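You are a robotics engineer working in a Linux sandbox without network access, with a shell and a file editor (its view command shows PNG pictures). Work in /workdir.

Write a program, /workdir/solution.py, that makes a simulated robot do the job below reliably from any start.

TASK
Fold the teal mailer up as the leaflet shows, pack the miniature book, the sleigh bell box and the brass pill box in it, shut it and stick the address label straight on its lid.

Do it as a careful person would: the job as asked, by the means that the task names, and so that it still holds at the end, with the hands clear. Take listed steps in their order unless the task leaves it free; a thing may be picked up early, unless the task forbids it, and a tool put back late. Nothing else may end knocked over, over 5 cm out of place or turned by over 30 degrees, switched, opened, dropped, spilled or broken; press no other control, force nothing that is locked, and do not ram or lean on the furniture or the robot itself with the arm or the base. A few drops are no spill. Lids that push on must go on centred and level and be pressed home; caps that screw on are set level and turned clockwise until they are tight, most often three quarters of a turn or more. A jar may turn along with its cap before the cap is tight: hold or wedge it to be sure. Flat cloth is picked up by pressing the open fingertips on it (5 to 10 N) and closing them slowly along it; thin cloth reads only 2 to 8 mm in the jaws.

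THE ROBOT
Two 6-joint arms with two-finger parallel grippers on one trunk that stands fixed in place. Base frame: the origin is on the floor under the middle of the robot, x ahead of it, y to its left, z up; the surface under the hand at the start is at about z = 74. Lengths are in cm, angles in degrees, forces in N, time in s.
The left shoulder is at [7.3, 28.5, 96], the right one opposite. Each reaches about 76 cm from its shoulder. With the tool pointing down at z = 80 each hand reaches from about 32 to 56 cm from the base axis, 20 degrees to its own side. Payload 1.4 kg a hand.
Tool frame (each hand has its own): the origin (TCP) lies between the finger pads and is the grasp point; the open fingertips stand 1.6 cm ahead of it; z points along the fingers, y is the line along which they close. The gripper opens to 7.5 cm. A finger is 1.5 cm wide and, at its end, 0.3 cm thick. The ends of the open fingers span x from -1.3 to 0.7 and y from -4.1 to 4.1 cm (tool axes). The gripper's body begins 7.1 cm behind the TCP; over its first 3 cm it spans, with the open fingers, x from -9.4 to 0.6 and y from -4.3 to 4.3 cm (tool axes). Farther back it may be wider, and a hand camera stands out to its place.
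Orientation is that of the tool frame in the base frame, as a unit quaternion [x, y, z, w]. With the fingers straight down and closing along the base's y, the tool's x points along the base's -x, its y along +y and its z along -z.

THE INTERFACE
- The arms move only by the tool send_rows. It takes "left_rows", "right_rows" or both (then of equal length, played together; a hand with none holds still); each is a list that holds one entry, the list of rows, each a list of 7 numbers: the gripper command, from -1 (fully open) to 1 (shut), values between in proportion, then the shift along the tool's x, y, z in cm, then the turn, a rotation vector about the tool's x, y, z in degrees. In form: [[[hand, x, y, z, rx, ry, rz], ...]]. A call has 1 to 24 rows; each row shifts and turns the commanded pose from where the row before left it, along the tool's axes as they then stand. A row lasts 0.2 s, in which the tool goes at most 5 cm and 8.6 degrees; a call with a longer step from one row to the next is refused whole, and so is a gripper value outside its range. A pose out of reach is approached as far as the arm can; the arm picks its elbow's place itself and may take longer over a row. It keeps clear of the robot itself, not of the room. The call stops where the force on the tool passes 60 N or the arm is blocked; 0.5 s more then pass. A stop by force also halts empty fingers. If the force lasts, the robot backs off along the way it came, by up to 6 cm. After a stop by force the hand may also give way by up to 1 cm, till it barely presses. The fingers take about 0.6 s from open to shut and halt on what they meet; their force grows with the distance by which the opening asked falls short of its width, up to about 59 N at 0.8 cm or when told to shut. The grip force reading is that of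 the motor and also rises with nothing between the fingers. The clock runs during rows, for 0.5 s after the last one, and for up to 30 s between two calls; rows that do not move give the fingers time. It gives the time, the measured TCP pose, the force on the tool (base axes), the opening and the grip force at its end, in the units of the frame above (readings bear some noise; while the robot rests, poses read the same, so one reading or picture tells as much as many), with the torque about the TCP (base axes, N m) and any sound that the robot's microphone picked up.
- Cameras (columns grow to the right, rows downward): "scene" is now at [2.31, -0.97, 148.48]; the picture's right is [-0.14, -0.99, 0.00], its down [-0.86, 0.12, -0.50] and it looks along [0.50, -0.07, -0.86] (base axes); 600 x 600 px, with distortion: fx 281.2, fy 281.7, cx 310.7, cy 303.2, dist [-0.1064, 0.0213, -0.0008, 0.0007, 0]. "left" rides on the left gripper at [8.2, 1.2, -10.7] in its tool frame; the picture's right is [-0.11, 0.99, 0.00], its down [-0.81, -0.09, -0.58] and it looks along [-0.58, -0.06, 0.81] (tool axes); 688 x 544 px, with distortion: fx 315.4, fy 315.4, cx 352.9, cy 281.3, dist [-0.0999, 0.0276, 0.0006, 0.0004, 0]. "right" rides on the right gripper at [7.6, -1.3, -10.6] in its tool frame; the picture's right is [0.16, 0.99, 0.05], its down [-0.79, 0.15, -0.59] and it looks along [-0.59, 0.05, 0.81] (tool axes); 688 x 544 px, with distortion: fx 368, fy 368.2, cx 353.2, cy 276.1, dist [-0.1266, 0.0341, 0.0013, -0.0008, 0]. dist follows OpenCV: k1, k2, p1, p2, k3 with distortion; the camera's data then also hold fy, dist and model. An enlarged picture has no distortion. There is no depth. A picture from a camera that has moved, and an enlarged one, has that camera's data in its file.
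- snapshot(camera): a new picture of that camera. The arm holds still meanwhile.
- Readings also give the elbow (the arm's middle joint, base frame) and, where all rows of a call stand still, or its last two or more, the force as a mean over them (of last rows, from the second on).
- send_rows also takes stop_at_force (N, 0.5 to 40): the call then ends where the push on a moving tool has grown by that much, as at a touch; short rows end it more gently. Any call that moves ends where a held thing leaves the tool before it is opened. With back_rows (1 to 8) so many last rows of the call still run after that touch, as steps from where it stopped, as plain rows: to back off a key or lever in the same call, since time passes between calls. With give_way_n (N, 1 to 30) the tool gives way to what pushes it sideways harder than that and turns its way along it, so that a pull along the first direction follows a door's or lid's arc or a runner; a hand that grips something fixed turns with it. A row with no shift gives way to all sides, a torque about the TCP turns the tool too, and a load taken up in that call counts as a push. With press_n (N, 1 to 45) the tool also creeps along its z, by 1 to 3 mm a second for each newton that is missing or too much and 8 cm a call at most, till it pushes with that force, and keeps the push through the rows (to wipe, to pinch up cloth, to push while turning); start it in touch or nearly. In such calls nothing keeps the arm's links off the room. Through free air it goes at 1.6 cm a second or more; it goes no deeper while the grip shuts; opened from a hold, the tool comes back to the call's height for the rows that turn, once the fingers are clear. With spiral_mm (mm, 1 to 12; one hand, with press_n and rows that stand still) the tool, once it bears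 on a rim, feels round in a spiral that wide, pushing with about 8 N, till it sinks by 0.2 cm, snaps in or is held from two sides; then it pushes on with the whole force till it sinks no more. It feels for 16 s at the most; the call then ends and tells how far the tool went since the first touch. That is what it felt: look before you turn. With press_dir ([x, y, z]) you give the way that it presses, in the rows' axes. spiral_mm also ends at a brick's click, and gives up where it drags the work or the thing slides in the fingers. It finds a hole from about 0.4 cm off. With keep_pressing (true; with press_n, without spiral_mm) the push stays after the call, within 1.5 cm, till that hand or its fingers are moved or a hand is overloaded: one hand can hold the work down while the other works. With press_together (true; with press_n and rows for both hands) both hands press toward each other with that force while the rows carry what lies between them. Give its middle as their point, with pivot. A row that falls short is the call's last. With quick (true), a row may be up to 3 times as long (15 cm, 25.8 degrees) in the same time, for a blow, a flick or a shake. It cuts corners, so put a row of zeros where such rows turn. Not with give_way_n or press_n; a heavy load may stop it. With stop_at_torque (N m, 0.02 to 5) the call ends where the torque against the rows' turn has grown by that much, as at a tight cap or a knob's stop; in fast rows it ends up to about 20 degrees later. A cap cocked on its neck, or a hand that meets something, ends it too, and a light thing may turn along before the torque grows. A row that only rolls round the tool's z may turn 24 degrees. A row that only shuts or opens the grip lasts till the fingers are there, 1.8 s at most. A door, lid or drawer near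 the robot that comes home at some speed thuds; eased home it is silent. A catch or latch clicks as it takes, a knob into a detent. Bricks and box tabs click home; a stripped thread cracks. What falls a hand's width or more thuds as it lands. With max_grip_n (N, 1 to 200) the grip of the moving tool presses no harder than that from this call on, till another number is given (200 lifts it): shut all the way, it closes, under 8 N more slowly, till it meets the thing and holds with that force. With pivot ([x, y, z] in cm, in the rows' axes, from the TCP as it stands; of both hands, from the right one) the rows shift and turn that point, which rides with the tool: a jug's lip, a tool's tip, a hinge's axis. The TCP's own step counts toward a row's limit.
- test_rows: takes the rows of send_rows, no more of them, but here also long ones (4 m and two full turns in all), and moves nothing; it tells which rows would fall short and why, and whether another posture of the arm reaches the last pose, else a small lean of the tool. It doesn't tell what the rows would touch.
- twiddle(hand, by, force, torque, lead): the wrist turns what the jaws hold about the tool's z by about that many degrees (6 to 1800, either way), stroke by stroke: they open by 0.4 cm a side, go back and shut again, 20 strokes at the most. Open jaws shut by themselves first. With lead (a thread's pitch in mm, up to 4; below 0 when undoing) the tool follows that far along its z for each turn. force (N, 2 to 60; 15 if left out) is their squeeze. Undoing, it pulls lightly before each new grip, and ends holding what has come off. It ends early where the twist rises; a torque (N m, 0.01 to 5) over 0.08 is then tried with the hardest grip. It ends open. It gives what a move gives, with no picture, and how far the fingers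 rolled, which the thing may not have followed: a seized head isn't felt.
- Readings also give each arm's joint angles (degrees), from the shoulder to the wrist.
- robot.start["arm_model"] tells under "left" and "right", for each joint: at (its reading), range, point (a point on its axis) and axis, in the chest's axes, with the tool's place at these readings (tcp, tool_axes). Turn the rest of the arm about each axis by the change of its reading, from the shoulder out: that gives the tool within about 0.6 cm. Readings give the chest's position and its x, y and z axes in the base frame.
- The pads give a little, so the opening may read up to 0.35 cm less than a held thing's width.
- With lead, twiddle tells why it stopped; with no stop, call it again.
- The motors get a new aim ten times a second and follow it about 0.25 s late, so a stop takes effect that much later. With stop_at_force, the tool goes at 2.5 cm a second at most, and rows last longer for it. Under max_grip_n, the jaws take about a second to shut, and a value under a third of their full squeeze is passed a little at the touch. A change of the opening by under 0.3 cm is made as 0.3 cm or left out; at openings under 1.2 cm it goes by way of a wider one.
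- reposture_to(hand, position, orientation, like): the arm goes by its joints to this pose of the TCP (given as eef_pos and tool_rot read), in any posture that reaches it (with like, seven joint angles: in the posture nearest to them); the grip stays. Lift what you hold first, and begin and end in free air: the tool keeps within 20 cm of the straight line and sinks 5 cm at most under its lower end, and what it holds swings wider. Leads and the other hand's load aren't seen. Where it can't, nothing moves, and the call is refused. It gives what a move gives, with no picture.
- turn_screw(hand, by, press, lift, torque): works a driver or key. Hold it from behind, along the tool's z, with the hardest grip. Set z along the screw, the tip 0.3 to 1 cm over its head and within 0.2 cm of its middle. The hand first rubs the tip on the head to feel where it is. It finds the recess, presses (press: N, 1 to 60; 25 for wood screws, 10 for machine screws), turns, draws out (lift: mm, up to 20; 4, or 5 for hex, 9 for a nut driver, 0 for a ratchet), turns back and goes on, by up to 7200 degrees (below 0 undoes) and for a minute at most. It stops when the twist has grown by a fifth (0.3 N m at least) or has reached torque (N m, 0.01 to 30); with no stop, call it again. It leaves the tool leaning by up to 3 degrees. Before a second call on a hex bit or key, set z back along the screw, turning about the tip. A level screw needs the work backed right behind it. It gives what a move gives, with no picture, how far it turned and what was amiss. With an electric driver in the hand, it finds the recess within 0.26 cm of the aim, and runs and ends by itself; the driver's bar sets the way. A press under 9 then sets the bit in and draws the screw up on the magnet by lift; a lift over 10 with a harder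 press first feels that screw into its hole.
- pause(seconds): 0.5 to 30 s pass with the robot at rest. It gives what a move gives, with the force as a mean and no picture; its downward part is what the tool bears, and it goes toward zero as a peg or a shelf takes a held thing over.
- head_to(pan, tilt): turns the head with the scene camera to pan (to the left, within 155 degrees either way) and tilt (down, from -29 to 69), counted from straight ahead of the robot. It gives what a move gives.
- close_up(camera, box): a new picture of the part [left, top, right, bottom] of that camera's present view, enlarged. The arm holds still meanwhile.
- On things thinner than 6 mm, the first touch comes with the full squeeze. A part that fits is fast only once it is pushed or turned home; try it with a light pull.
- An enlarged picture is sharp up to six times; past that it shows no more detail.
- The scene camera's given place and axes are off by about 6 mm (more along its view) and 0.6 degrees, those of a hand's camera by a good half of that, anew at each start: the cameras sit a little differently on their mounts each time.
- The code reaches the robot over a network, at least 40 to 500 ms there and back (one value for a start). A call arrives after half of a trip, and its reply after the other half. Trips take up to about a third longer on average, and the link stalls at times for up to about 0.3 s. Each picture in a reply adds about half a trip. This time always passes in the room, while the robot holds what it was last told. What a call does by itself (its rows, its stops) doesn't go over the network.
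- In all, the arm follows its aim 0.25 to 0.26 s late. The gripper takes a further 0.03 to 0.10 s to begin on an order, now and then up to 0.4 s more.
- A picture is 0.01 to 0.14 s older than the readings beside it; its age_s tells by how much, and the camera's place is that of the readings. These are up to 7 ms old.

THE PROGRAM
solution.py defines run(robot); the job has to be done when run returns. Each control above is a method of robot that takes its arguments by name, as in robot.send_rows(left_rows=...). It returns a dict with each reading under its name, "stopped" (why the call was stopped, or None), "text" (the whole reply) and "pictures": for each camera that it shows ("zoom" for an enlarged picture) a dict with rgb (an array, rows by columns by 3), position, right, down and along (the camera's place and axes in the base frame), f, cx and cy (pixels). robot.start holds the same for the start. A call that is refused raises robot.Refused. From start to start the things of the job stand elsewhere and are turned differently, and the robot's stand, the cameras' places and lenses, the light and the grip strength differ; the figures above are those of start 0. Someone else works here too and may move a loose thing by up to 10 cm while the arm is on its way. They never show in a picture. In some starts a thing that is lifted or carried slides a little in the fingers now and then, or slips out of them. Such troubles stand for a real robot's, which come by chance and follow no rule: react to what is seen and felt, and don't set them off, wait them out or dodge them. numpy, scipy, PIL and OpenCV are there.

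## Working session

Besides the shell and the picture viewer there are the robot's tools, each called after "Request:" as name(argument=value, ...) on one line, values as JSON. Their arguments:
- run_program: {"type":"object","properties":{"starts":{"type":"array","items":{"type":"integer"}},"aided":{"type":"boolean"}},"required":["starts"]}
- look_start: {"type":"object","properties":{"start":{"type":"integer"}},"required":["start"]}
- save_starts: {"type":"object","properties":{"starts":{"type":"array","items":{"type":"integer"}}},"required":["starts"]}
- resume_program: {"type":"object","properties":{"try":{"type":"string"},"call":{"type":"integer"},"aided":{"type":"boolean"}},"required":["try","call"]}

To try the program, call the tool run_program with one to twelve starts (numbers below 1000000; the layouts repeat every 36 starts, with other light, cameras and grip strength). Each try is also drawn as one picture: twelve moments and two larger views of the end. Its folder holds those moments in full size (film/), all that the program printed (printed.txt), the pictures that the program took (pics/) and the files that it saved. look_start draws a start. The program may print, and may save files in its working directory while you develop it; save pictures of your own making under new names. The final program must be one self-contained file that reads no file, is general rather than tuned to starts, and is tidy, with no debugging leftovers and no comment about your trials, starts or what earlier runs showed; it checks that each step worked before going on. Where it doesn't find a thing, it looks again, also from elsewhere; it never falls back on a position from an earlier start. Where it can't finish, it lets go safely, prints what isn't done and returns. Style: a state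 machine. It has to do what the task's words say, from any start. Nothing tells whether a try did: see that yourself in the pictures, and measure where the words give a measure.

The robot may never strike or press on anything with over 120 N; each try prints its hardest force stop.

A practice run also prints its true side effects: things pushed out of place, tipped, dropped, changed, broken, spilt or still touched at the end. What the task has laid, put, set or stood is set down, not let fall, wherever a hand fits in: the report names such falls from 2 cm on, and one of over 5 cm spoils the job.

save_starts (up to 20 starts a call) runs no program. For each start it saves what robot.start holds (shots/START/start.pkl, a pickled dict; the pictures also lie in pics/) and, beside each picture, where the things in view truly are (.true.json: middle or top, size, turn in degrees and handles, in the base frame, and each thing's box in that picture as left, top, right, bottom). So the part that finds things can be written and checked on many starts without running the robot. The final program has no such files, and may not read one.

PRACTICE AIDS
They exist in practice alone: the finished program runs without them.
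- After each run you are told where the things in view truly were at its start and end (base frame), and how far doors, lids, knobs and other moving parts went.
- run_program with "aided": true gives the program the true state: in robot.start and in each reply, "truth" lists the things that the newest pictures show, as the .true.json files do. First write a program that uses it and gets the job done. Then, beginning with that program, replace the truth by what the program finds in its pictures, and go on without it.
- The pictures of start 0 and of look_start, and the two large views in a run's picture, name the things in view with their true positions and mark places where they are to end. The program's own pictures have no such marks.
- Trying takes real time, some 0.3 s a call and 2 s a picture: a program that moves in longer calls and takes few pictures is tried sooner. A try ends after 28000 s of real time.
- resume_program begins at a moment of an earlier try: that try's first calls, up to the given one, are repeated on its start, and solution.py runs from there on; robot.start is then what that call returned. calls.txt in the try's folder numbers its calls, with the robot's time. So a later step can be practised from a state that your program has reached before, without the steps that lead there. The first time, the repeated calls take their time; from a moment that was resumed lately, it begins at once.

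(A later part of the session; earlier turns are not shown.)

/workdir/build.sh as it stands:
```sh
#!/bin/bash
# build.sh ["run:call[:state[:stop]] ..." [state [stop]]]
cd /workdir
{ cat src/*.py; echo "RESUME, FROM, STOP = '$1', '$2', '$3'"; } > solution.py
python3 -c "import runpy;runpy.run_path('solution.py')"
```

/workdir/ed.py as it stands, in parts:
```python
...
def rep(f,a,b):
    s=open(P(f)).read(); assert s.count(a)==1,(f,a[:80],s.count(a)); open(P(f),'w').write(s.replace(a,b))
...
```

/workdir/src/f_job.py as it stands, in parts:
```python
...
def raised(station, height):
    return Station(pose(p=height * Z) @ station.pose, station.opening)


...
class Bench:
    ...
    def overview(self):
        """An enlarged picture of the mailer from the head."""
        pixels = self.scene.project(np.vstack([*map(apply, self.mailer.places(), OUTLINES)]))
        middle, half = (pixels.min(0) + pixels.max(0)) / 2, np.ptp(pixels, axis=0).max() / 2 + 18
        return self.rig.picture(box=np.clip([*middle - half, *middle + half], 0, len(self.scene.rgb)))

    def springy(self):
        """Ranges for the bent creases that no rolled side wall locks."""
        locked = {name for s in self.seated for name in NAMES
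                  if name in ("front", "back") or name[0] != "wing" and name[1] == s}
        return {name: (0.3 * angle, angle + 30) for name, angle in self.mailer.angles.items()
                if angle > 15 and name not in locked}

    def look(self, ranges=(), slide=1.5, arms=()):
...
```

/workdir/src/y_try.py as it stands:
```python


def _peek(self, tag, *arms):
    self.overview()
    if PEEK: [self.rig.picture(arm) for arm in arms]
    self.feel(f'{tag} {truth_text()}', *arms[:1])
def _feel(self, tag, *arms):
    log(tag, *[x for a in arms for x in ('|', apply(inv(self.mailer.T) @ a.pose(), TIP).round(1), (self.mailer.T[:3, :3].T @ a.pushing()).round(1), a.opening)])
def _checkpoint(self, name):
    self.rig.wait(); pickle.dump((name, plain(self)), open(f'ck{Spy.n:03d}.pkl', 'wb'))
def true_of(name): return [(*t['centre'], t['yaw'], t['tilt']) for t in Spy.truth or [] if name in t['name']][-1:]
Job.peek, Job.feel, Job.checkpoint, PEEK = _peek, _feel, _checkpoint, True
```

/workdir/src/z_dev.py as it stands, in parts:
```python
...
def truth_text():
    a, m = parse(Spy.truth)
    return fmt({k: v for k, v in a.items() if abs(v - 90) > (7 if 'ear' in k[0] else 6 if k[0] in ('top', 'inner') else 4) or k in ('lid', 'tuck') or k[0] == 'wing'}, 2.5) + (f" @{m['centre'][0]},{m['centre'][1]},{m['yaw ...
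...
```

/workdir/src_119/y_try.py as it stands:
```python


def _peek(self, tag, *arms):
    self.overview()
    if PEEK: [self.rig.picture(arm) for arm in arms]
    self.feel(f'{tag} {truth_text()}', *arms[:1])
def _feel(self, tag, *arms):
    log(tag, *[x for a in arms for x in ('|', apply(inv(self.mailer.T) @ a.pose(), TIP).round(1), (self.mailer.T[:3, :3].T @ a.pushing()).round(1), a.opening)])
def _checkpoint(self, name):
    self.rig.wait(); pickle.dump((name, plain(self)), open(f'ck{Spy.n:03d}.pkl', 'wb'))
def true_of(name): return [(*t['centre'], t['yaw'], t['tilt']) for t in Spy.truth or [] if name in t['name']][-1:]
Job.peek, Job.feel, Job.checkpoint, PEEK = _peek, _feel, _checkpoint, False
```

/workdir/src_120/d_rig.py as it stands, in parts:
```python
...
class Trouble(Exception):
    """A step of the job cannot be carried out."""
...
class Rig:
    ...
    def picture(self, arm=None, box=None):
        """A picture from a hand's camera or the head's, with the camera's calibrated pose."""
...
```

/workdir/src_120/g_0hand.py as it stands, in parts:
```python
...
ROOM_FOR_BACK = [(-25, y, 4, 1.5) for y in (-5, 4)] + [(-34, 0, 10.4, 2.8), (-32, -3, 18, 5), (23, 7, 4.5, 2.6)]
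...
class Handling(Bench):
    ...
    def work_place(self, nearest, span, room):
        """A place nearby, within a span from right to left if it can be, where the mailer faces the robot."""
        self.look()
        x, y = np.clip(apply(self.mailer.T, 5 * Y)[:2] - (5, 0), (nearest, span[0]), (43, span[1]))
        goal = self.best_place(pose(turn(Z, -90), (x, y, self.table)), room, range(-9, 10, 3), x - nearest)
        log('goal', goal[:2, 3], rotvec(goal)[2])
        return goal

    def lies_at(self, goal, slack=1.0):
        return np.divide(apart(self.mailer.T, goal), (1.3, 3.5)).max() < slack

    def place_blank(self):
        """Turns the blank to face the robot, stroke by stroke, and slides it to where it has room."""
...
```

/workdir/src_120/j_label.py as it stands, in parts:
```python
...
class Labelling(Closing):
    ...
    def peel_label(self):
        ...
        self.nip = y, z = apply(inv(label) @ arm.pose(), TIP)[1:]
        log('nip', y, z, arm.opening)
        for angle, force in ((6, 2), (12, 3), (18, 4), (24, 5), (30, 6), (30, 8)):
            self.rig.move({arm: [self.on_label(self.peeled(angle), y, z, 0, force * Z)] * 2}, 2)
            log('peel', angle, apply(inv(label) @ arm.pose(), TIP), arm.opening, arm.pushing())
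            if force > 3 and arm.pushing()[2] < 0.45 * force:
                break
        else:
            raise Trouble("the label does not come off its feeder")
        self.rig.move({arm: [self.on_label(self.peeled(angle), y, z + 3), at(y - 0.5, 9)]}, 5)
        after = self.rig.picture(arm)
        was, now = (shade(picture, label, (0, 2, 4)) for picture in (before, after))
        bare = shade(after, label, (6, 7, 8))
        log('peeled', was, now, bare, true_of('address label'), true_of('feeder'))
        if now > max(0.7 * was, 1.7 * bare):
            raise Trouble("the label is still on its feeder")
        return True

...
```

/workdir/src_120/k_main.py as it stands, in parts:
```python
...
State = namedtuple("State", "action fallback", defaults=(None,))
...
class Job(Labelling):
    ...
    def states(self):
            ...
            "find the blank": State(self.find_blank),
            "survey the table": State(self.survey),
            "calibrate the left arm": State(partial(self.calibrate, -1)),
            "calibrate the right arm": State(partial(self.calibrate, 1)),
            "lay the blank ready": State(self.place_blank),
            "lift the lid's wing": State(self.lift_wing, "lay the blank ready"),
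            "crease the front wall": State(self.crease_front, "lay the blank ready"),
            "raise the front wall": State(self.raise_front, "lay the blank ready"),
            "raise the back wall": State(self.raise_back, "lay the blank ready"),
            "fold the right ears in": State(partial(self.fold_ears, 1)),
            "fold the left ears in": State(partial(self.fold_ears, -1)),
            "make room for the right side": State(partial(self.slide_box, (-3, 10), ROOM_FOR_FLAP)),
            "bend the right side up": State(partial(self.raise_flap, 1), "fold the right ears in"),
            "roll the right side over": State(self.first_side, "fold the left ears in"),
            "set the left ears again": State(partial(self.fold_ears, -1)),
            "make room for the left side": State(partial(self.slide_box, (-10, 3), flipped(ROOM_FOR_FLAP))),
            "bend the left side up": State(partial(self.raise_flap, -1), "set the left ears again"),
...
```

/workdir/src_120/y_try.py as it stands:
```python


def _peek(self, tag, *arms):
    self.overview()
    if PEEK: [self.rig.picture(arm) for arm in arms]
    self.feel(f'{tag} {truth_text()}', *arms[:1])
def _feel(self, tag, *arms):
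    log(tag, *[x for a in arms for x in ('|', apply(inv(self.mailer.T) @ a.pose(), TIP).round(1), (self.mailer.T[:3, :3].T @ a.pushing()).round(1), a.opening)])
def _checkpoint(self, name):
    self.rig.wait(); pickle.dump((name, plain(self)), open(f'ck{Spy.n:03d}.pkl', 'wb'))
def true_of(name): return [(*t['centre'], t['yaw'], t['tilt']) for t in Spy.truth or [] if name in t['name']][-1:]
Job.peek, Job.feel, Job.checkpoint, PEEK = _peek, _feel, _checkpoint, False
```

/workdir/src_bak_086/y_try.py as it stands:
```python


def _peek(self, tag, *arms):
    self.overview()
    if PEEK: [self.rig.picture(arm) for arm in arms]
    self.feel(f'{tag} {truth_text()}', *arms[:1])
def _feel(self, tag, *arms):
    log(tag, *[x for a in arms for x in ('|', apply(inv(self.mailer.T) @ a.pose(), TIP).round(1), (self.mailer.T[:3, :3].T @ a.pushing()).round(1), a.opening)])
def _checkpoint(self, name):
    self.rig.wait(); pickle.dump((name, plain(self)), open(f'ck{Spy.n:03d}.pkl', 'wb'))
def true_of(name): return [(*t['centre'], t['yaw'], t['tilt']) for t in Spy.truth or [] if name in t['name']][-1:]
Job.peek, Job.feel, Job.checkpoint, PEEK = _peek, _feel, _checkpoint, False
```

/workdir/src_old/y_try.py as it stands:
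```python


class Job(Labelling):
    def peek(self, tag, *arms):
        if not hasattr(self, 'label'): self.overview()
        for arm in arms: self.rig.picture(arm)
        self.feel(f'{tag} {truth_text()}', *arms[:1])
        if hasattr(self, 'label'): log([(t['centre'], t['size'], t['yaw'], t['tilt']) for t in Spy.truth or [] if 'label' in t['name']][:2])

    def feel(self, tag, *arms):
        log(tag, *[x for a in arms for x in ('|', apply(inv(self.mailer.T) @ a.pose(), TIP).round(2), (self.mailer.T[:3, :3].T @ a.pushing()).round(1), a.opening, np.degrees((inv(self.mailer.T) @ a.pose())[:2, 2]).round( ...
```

```bash
cd /workdir && sed -n 38,150p src/g_fold.py
```

```text
                break
        self.peek(f'pry {angle:.0f}', arm)
        self.work(arm, [edge(-0.8, 3.0, 1.5), edge(0.7, 3.6), edge(1.0, 6.0)], 4)

    def lift_wing(self):
        """Leaves the lid's right wing raised far enough for the fingers to take hold of it."""
        wing = ("wing", 1)
        self.look({"front": (0, 100), "back": (0, 100), wing: (-10, 110)})
        if self.mailer.angles["back"] < 10 and self.mailer.angles[wing] < 15:
            self.pin(self.rig.left, (-5, 17), hand((-25, -28), 75))
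            for thrust in (9.5, 11.0, 12.0, 12.0):
                self.pry_wing(thrust if self.mailer.angles[wing] < 4 else 5.5)
                self.look({wing: (0, 110)}, arms=[self.rig.right])
                if self.mailer.angles[wing] >= 15:
                    break
            self.withdraw(-1)
        return self.mailer.angles["back"] >= 10 or self.mailer.angles[wing] >= 15

    def swerved(self, point, R):
        """An orientation of the right hand at a point, turned clockwise as far as its joints need."""
        return max((turn(Z, -swerve) @ R for swerve in range(0, 25, 3)),
                   key=lambda R: min(self.rig.right.joints_for(self.station(point, R).pose)[1], 8))

    def on_wing(self, back, depth=2.3, opening=0.0, push=0.0, tip=0.0):
        """The right hand's station on the lid's wing, with the blank tipped up about its front crease."""
        wing, skew = (np.interp(back + tip, (0, 30, 60, 90, 115, 140), row)
                      for row in ((29, 27, 20, 10, -6, -26 - 6 * self.attempt), (-15, -12, -2, 10, 17, 22)))
        places = folded({"back": back, "lid": 3 * push, ("wing", 1): wing + tip / 10})
        point = apply(places["wing", 1], (14.05 - depth, 18.6, CARD / 2))
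        R = self.swerved(point, places["wing", 1][:3, :3] @ pointing(turn(Z, skew) @ X, Y))
        tipped = about(-HALF_WIDE * Y, X, tip)
        return self.station(apply(tipped, point), tipped[:3, :3] @ R, opening, push * (tipped @ places["lid"])[:3, 2])

    def pinch_wing(self, back):
        """Slides the right hand onto the raised wing and grips it, with the back wall at an angle."""
        arm, wing = self.rig.right, ("wing", 1)
        slope = max(np.interp(back, (0, 60), (30, 12)), self.mailer.angles[wing] - 12)
        edge = Crease(wing, self.mailer.angles, 18.1).at(self.mailer.angles[wing], WING, -0.55 - 0.8 * (back > 10))
        wrist = turn(Z, np.interp(back, (20, 90), (-15, 10))) @ X
        R = self.swerved(edge, turn(X, back) @ turn(Y, -slope) @ pointing(wrist, Y))

        def near(depth, opening):
            return self.station(edge + depth * R[:, 2], R, opening, spot=fingertip(R, turn(X, back) @ -Z, opening))

        self.swing({arm: near(-3, 3.0)})
        self.work(arm, [near(-1, 3.0), near(2.2, 3.0)], 3)
        if self.shut(arm, [near(2.2, 1.2), self.on_wing(back)], 18, 2) < 0.1:
            raise Trouble("the fingers miss the lid's wing")

    def release_wing(self, back):
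        """The fingers spread as they draw back, or else the wing would ride along on the lower one."""
        stations = [self.on_wing(back, opening=2.5)] * 4 + [self.on_wing(back, depth, 4.4) for depth in (0.3, -3)]
        self.rig.move({self.rig.right: stations}, 6, max_grip_n=200)

    def crease_front(self):
        """Pins the front wall and tips the rest of the blank up by the wing, which leaves the wall a little raised."""
        arm = self.rig.right
        if self.mailer.angles["front"] < 14:
            self.pin(self.rig.left, (-3, -7.8), hand((-22, -10), 30), force=22)
            self.pinch_wing(0)
            top = 42 + 4 * self.attempt
            self.work(arm, [self.on_wing(7 * share, push=1.3 * share, tip=tip)
                            for share, tip in ((0.5, 6), (1, 14), (1, 24), (1, 33), (1, top))], 5)
            self.peek('tipped', arm)
            self.rig.wait(3)
            self.work(arm, [self.on_wing(3, tip=30), self.on_wing(0, tip=20)], 5)
            self.withdraw(-1)
            self.peek('unpinned', arm)
            self.rig.move({arm: [self.on_wing(0, tip=tip) for tip in (10, 0)]}, 5)
            self.peek('laid', arm)
            self.release_wing(0)
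            self.peek('released', arm)
            self.withdraw(1)
            self.look({"front": (0, 60), ("wing", 1): (15, 40)}, 3)
        return self.mailer.angles["front"] >= 12

    def raise_front(self):
        """Pushes the front wall well past upright, so that it stands once it has sprung back."""
        arm, start = self.rig.right, self.mailer.angles["front"]
        crease, R = Crease("front", {}, 2.5), hand((20, -16), 180)

        def on(a, gap=0.0, push=0.0):
            shaft, overlap = max(a, 74), np.interp(a, (70, 130), (2.1, 1.1))
            point = crease.at(a, 6.24) - overlap * crease.out(shaft) - 0.35 * crease.out(shaft + 90) - gap * Y
            return self.station(np.r_[point[:2], max(point[2], 0.7)], R, 0.0, push * crease.out(max(a + 90, 140)))

        if start <= 68:
            self.pin(self.rig.left, (1, 4.5), hand((-40, -3), 75), force=24)
            self.swing({arm: raised(on(start, 1.5), 4)})
            self.work(arm, [on(start, 1.2), on(start)], 4)
            self.peek('under', arm)
            self.work(arm, [on(a, push=5.5 + 0.5 * self.attempt) for a in np.linspace(start + 3, 141, 11)], 3)
            self.peek('over', arm)
            self.rig.wait(15)
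            self.work(arm, [on(a) for a in range(140, 59, -20)] + [backed(on(60), 5)], 6)
            self.withdraw(1, -1)
            self.look({"front": (0, 110)})
        return self.mailer.angles["front"] > 68

    def back_stands(self):
        """Whether the back wall is up, and the lid's wing flat enough to let the side flap by."""
        return self.mailer.angles["back"] > 64 and self.mailer.angles["wing", 1] < 13 + 2 * self.attempt

    def raise_back(self):
        """Swings the back wall well past upright by the lid's wing; the pinning hand makes way halfway."""
        arm, back = self.rig.right, max(self.mailer.angles["back"], 0)
        if self.back_stands():
            return True
        self.pin(self.rig.left, (-4, -1), hand((-25, -22), 85))
        self.pinch_wing(back)
        self.work(arm, [self.on_wing(max(angle, back), push=2.6) for angle in (8, 20, 30, 45, 60, 78)], 5)
        self.peek(78, arm)
        self.work(arm, [self.on_wing(60, push=1), self.on_wing(max(42, back))], 5)
```

```bash
cd /workdir && cat > e.py <<'EOF'
from ed import *
rep('j_label', '''                break
        else:
            raise Trouble("the label does not come off its feeder")
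''', '''                break
''')
rep('f_job', '''        return {name: (0.3 * angle, angle + 30) for name, angle in self.mailer.angles.items()
                if angle > 15 and name not in locked}
''', '''        return {name: (0.3 * angle, 92 if name[0] == "outer" else angle + 30)
                for name, angle in self.mailer.angles.items() if angle > 15 and name not in locked}
''')
rep('g_fold', '''    def back_stands(self):
''', '''    def clear_back(self):
        """Slides the blank back if it has strayed from where the back wall can be raised."""
        return self.lies_at(self.work_place(39.5, (-3, 5), ROOM_FOR_BACK), 2.5) or self.place_blank()

    def back_stands(self):
''')
rep('k_main', '''            "raise the back wall": State''', '''            "make room for the back wall": State(self.clear_back),
            "raise the back wall": State''')
EOF
cat ed.py; python3 e.py; cat slid.py; ls runs | tail -60 | tr '\n' ' '
```

```text
def P(f): return 'src/'+f+('' if f.endswith('.py') else '.py')
def rep(f,a,b):
    s=open(P(f)).read(); assert s.count(a)==1,(f,a[:80],s.count(a)); open(P(f),'w').write(s.replace(a,b))
def span(f,a,z,b):
    s=open(P(f)).read(); i=s.index(a); j=s.index(z,i); open(P(f),'w').write(s[:i]+b+s[j:])
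import sys,re,glob
for r in sum([sorted(glob.glob(f'runs/{a}*')) for a in sys.argv[1:]],[]):
    try: L=open(r+'/log.txt').read().splitlines()
    except: continue
    on=False;out=[]
    for l in L:
        if 'STATE' in l:
            on='roll the right' in l
            if on: out.append('||')
        m=re.search(r'LOOK \[\s*(\S+)\s+(\S+?)\s*\] (\S+)',l)
        if on and m:
            t='%s,%s,%d'%(m[1],m[2],float(m[3]))
            if not out or out[-1]!=t: out.append(t)
    print(r[5:],' '.join(out))
116_start17 116_start18 116_start22 116_start23 116_start24 116_start26 116_start4 116_start46 116_start61 116_start8 117_start1 117_start12 117_start14 117_start20 117_start26 117_start27 117_start28 117_start32 117_start33 117_start34 117_start46 117_start8 118_start1 118_start12 118_start19 118_start2 118_start20 118_start26 118_start28 118_start31 118_start33 118_start34 118_start4 118_start5 119_start0 119_start10 119_start11 119_start12 119_start13 119_start16 119_start2 119_start25 119_start26 119_start30 119_start7 119_start9 120_start108 120_start111 120_start114 120_start115 120_start119 120_start121 120_start123 120_start128 120_start133 120_start137 120_start138 120_start143 121_start137 121_start138 
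```

```bash
cd /workdir && python3 slid.py 118 119; grep -n -A28 "STATE roll the right" runs/119_start26/log.txt | cut -c1-230 | head -70
```

```text
118_start1 || 40.5,-2.7,-90 40.4,-2.7,-90 40.5,-2.7,-90 40.4,-2.7,-90 40.4,-2.3,-89
118_start12 || 42.9,-2.7,-90 42.9,-2.6,-90 43.,-2.6,-90 42.9,-2.5,-90 || 42.8,-3.4,-91 42.9,-3.3,-90
118_start19 || 41.6,2.7,-89 41.6,2.8,-89 41.5,2.8,-90 41.6,3.,-89
118_start2 || 40.1,-4.,-89 40.1,-3.5,-88
118_start20 || 40.2,1.,-90 40.3,1.,-90 40.3,0.9,-90 40.2,1.2,-90
118_start26 || 40.6,-2.,-89 40.7,-2.,-89 40.6,-0.6,-90 40.6,0.2,-91 40.5,0.8,-91 ||
118_start28 || 42.8,0.5,-89 42.8,1.1,-88
118_start31 || 39.,16.5,-88 39.,16.6,-88
118_start33 || 41.1,-0.2,-90 40.5,-0.,-93 40.3,0.2,-95 || 40.6,-0.,-90 40.1,0.2,-92 40.2,0.3,-91 40.,0.5,-92 40.9,0.2,-87
118_start34 || 40.6,-11.6,-90 40.6,-11.5,-90 40.6,-11.6,-90 40.6,-11.5,-90 40.5,-11.5,-89
118_start4 || 40.2,4.,-89 40.2,4.,-90 40.2,4.,-89 40.2,4.1,-89 40.5,4.2,-88
118_start5 || 42.5,7.9,-90 42.5,8.,-90 42.4,8.1,-90 42.1,8.8,-90
119_start0 || 42.7,-1.6,-89 42.7,-1.5,-89
119_start10 || 41.6,-6.8,-91 41.7,-6.8,-91 41.8,-6.8,-90
119_start11 || 40.4,20.2,-89 40.4,20.3,-89 40.4,20.3,-90 39.8,19.7,-91
119_start12 || 42.8,-3.,-90 42.9,-3.,-91 || 43.1,-2.8,-89 43.3,-2.6,-88
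119_start13 || 40.1,10.5,-89 39.9,10.6,-89 39.8,10.6,-89 || 39.8,10.7,-89 39.8,10.6,-89 40.1,10.8,-87
119_start16 || 40.1,-5.4,-90 40.1,-5.3,-90
119_start2 || 40.,-3.5,-89 40.,-3.4,-89 40.2,-3.3,-89 || 40.3,-3.3,-89 40.1,-3.3,-89 40.1,-3.2,-89 40.2,-2.8,-89
119_start25 || 40.2,6.7,-86 40.3,7.,-85 || 40.3,7.,-85 40.4,7.,-85 40.4,6.9,-85 40.3,7.3,-85
119_start26 || 40.7,-1.7,-89 40.7,-1.6,-89 40.5,-0.5,-90 40.5,-0.,-90 40.6,0.1,-90 40.6,0.,-90 41.9,0.7,-85
119_start30 
119_start7 || 43.3,-1.9,-90 44.1,-1.3,-91 || 44.1,-1.3,-91 44.2,-1.3,-91 44.4,-1.2,-91 44.3,-1.1,-92 44.5,-0.4,-91
119_start9 || 40.2,12.9,-88 40.2,13.,-88
153:[301] STATE roll the right side over 
154-[302] LOOK [40.7 -1.7] -89.4 FEl=100 BEl=90 FEr=99 BEr=93 555/591 | true Or=41 FEr=98 Wr=4 @40.0,-2.1,-90
155-[303] LOOK [40.7 -1.7] -89.4 front=73 back=71 555/591 back:2/7 | true Or=41 FEr=98 Wr=4 @40.0,-2.1,-90
156-[307] pressed 17 0.0 front=82 back=81 FEl=99 @39.9,-2.0,-89 | [-8.  -0.4  5.6] [  1.2  -0.  -17.4] 3.77
157-[310] tipshift [-0.01  0.1   0.27] [-0.17 -0.02  0.08]
158-[310] LOOK [40.7 -1.7] -89.0 front=81 back=81 583/681 back:21/45 | true front=82 back=81 FEl=99 @39.9,-2.0,-89
159-[312] pressed 25 0.2 back=85 FEl=99 @39.9,-2.0,-89 | [-8.1 -0.6  4.7] [  1.1   0.  -25.3] 2.86
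160-[315] tipshift [0.18 0.21 0.14] [-0.18 -0.02  0.08]
161-[315] LOOK [40.7 -1.6] -89.0 front=86 back=86 515/635 back:17/44 | true back=85 FEl=99 @39.9,-2.0,-89
162-[320] rolling FEl=126 BEl=118 Or=70 Tr=80 Ir=26 FEr=98 Wr=-4 @39.7,-0.5,-91 | [ 8.5 -0.6  6. ] [-0.9  0.1 -3.9] 3.79
163-[321] LOOK [40.5 -0.5] -90.5 Or=74 135/316 | true FEl=126 BEl=118 Or=70 Tr=80 Ir=26 FEr=98 Wr=-4 @39.7,-0.5,-91
164-[323] LOOK [40.5 -0. ] -90.5 Or=70 136/319 | true FEl=126 BEl=118 Or=70 Tr=79 Ir=26 FEr=98 Wr=-4 @39.7,-0.5,-91
165-[324] followed | [ 9.5 -0.2  6. ] [-5.1  1.4 -7.3] 3.6 | [-5.9 -0.6  4.6] [  2.3  -0.2 -25.9] 3.02
166-[325] LOOK [40.6  0.1] -90.7 Or=74 134/314 | true FEl=126 BEl=120 Or=74 Tr=72 Ir=35 FEr=98 Wr=-4 @39.8,-0.4,-91
167-[327] LOOK [40.6  0. ] -90.7 Or=75 133/314 | true FEl=126 BEl=120 Or=74 Tr=72 Ir=35 FEr=98 Wr=-4 @39.8,-0.4,-91
168-[329] 135 FEl=125 BEl=125 Or=81 Tr=53 Ir=70 FEr=101 Wr=-4 @39.9,-0.1,-91 | [ 8.8 -0.1  5.7] [ -4.1   3.3 -11.7] 3.12
169-[331] low FEl=136 BEl=124 Or=82 Tr=49 Ir=78 FEr=100 Wr=-4 @41.7,1.2,-79 | [7.6 2.9 5.4] [ -3.3   4.6 -20.1] 3.62
170-[332] TEXT ['stopped in row 9 (right hand): the held thing left the tool; the commanded pose is now the measured one']
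171-[335] squeezed FEl=136 Tr=70 Ir=110 @41.7,0.8,-87 | [8.6 0.4 2.2] [ 0.7  1.1 -5.9] 0.91
172-[339] leaned 0.88 back=83 FEl=134 Tr=69 Ir=111 @41.9,0.8,-85 | [8.4 2.6 2. ] [ 1.6  3.8 -3.2] 1.01
173-[341] palm [ 9.  -4.4  6.8] back=83 FEl=134 Tr=69 Ir=111 @41.9,0.8,-85 | [8.7 1.9 0.8] [  0.   17.1 -35.8] 0.98
174-[344] leaned 0.88 back=83 FEl=134 Tr=69 Ir=111 @41.9,0.9,-85 | [8.3 3.2 1.4] [ 1.5  3.9 -8.5] 1.08
175-[346] palm [ 8.9 -4.   6.2] back=83 FEl=134 Tr=69 Ir=111 @41.9,0.9,-85 | [8.6 2.5 0.4] [  1.5   9.4 -26.8] 1.08
176-[349] leaned 0.95 back=83 FEl=132 Tr=69 Ir=111 @41.7,0.7,-86 | [8.5 2.9 1.6] [ 2.1 -0.5  2. ] 1.03
177-[351] palm [ 9.1 -4.2  6.2] back=83 FEl=131 Tr=69 Ir=111 @41.7,0.7,-86 | [8.9 2.2 0.4] [  1.   11.2 -29.1] 1.06
178-[354] leaned 0.8 back=83 FEl=130 Tr=69 Ir=111 @41.6,0.7,-85 | [8.5 2.9 1.1] [  1.1   6.7 -14.3] 1.06
179-[356] palm [ 9.1 -4.1  6.1] back=83 FEl=130 Tr=70 Ir=111 @41.6,0.7,-85 | [8.8 2.3 0.2] [  1.2  10.3 -27.6] 1.01
180-[359] leaned 0.8 back=83 FEl=126 Tr=72 Ir=108 @41.3,0.4,-86 | [8.8 2.7 1.5] [ 1.3  1.6 -0.2] 0.91
181-[361] palm [ 9.3 -4.5  6.2] back=83 FEl=126 Tr=73 Ir=107 @41.3,0.4,-86 | [9.2 1.9 0.4] [  0.3  13.1 -32.3] 0.89
```

```bash
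cd /workdir && cat >> src/y_try.py <<'EOF'
_work, _roll, _seat = Job.work, Job.roll_side, Job.seat_tabs
def _fine_work(self, arm, stations, speed):
    if not vars(self).get('fine'): return _work(self, arm, stations, speed)
    for k, st in enumerate(stations):
        _work(self, arm, [st], speed); self.overview(); self.rig.picture(self.arms[-arm.side]); self.rig.picture(arm); self.feel(f'fine{k} {truth_text()}', arm, self.arms[-arm.side])
def _fine_roll(self, s):
    self.fine = s == 1
    try: return _roll(self, s)
    finally: self.fine = False
Job.work, Job.roll_side = _fine_work, _fine_roll
EOF
./build.sh "" "" "set the left ears"
```

```text
(no output)
```

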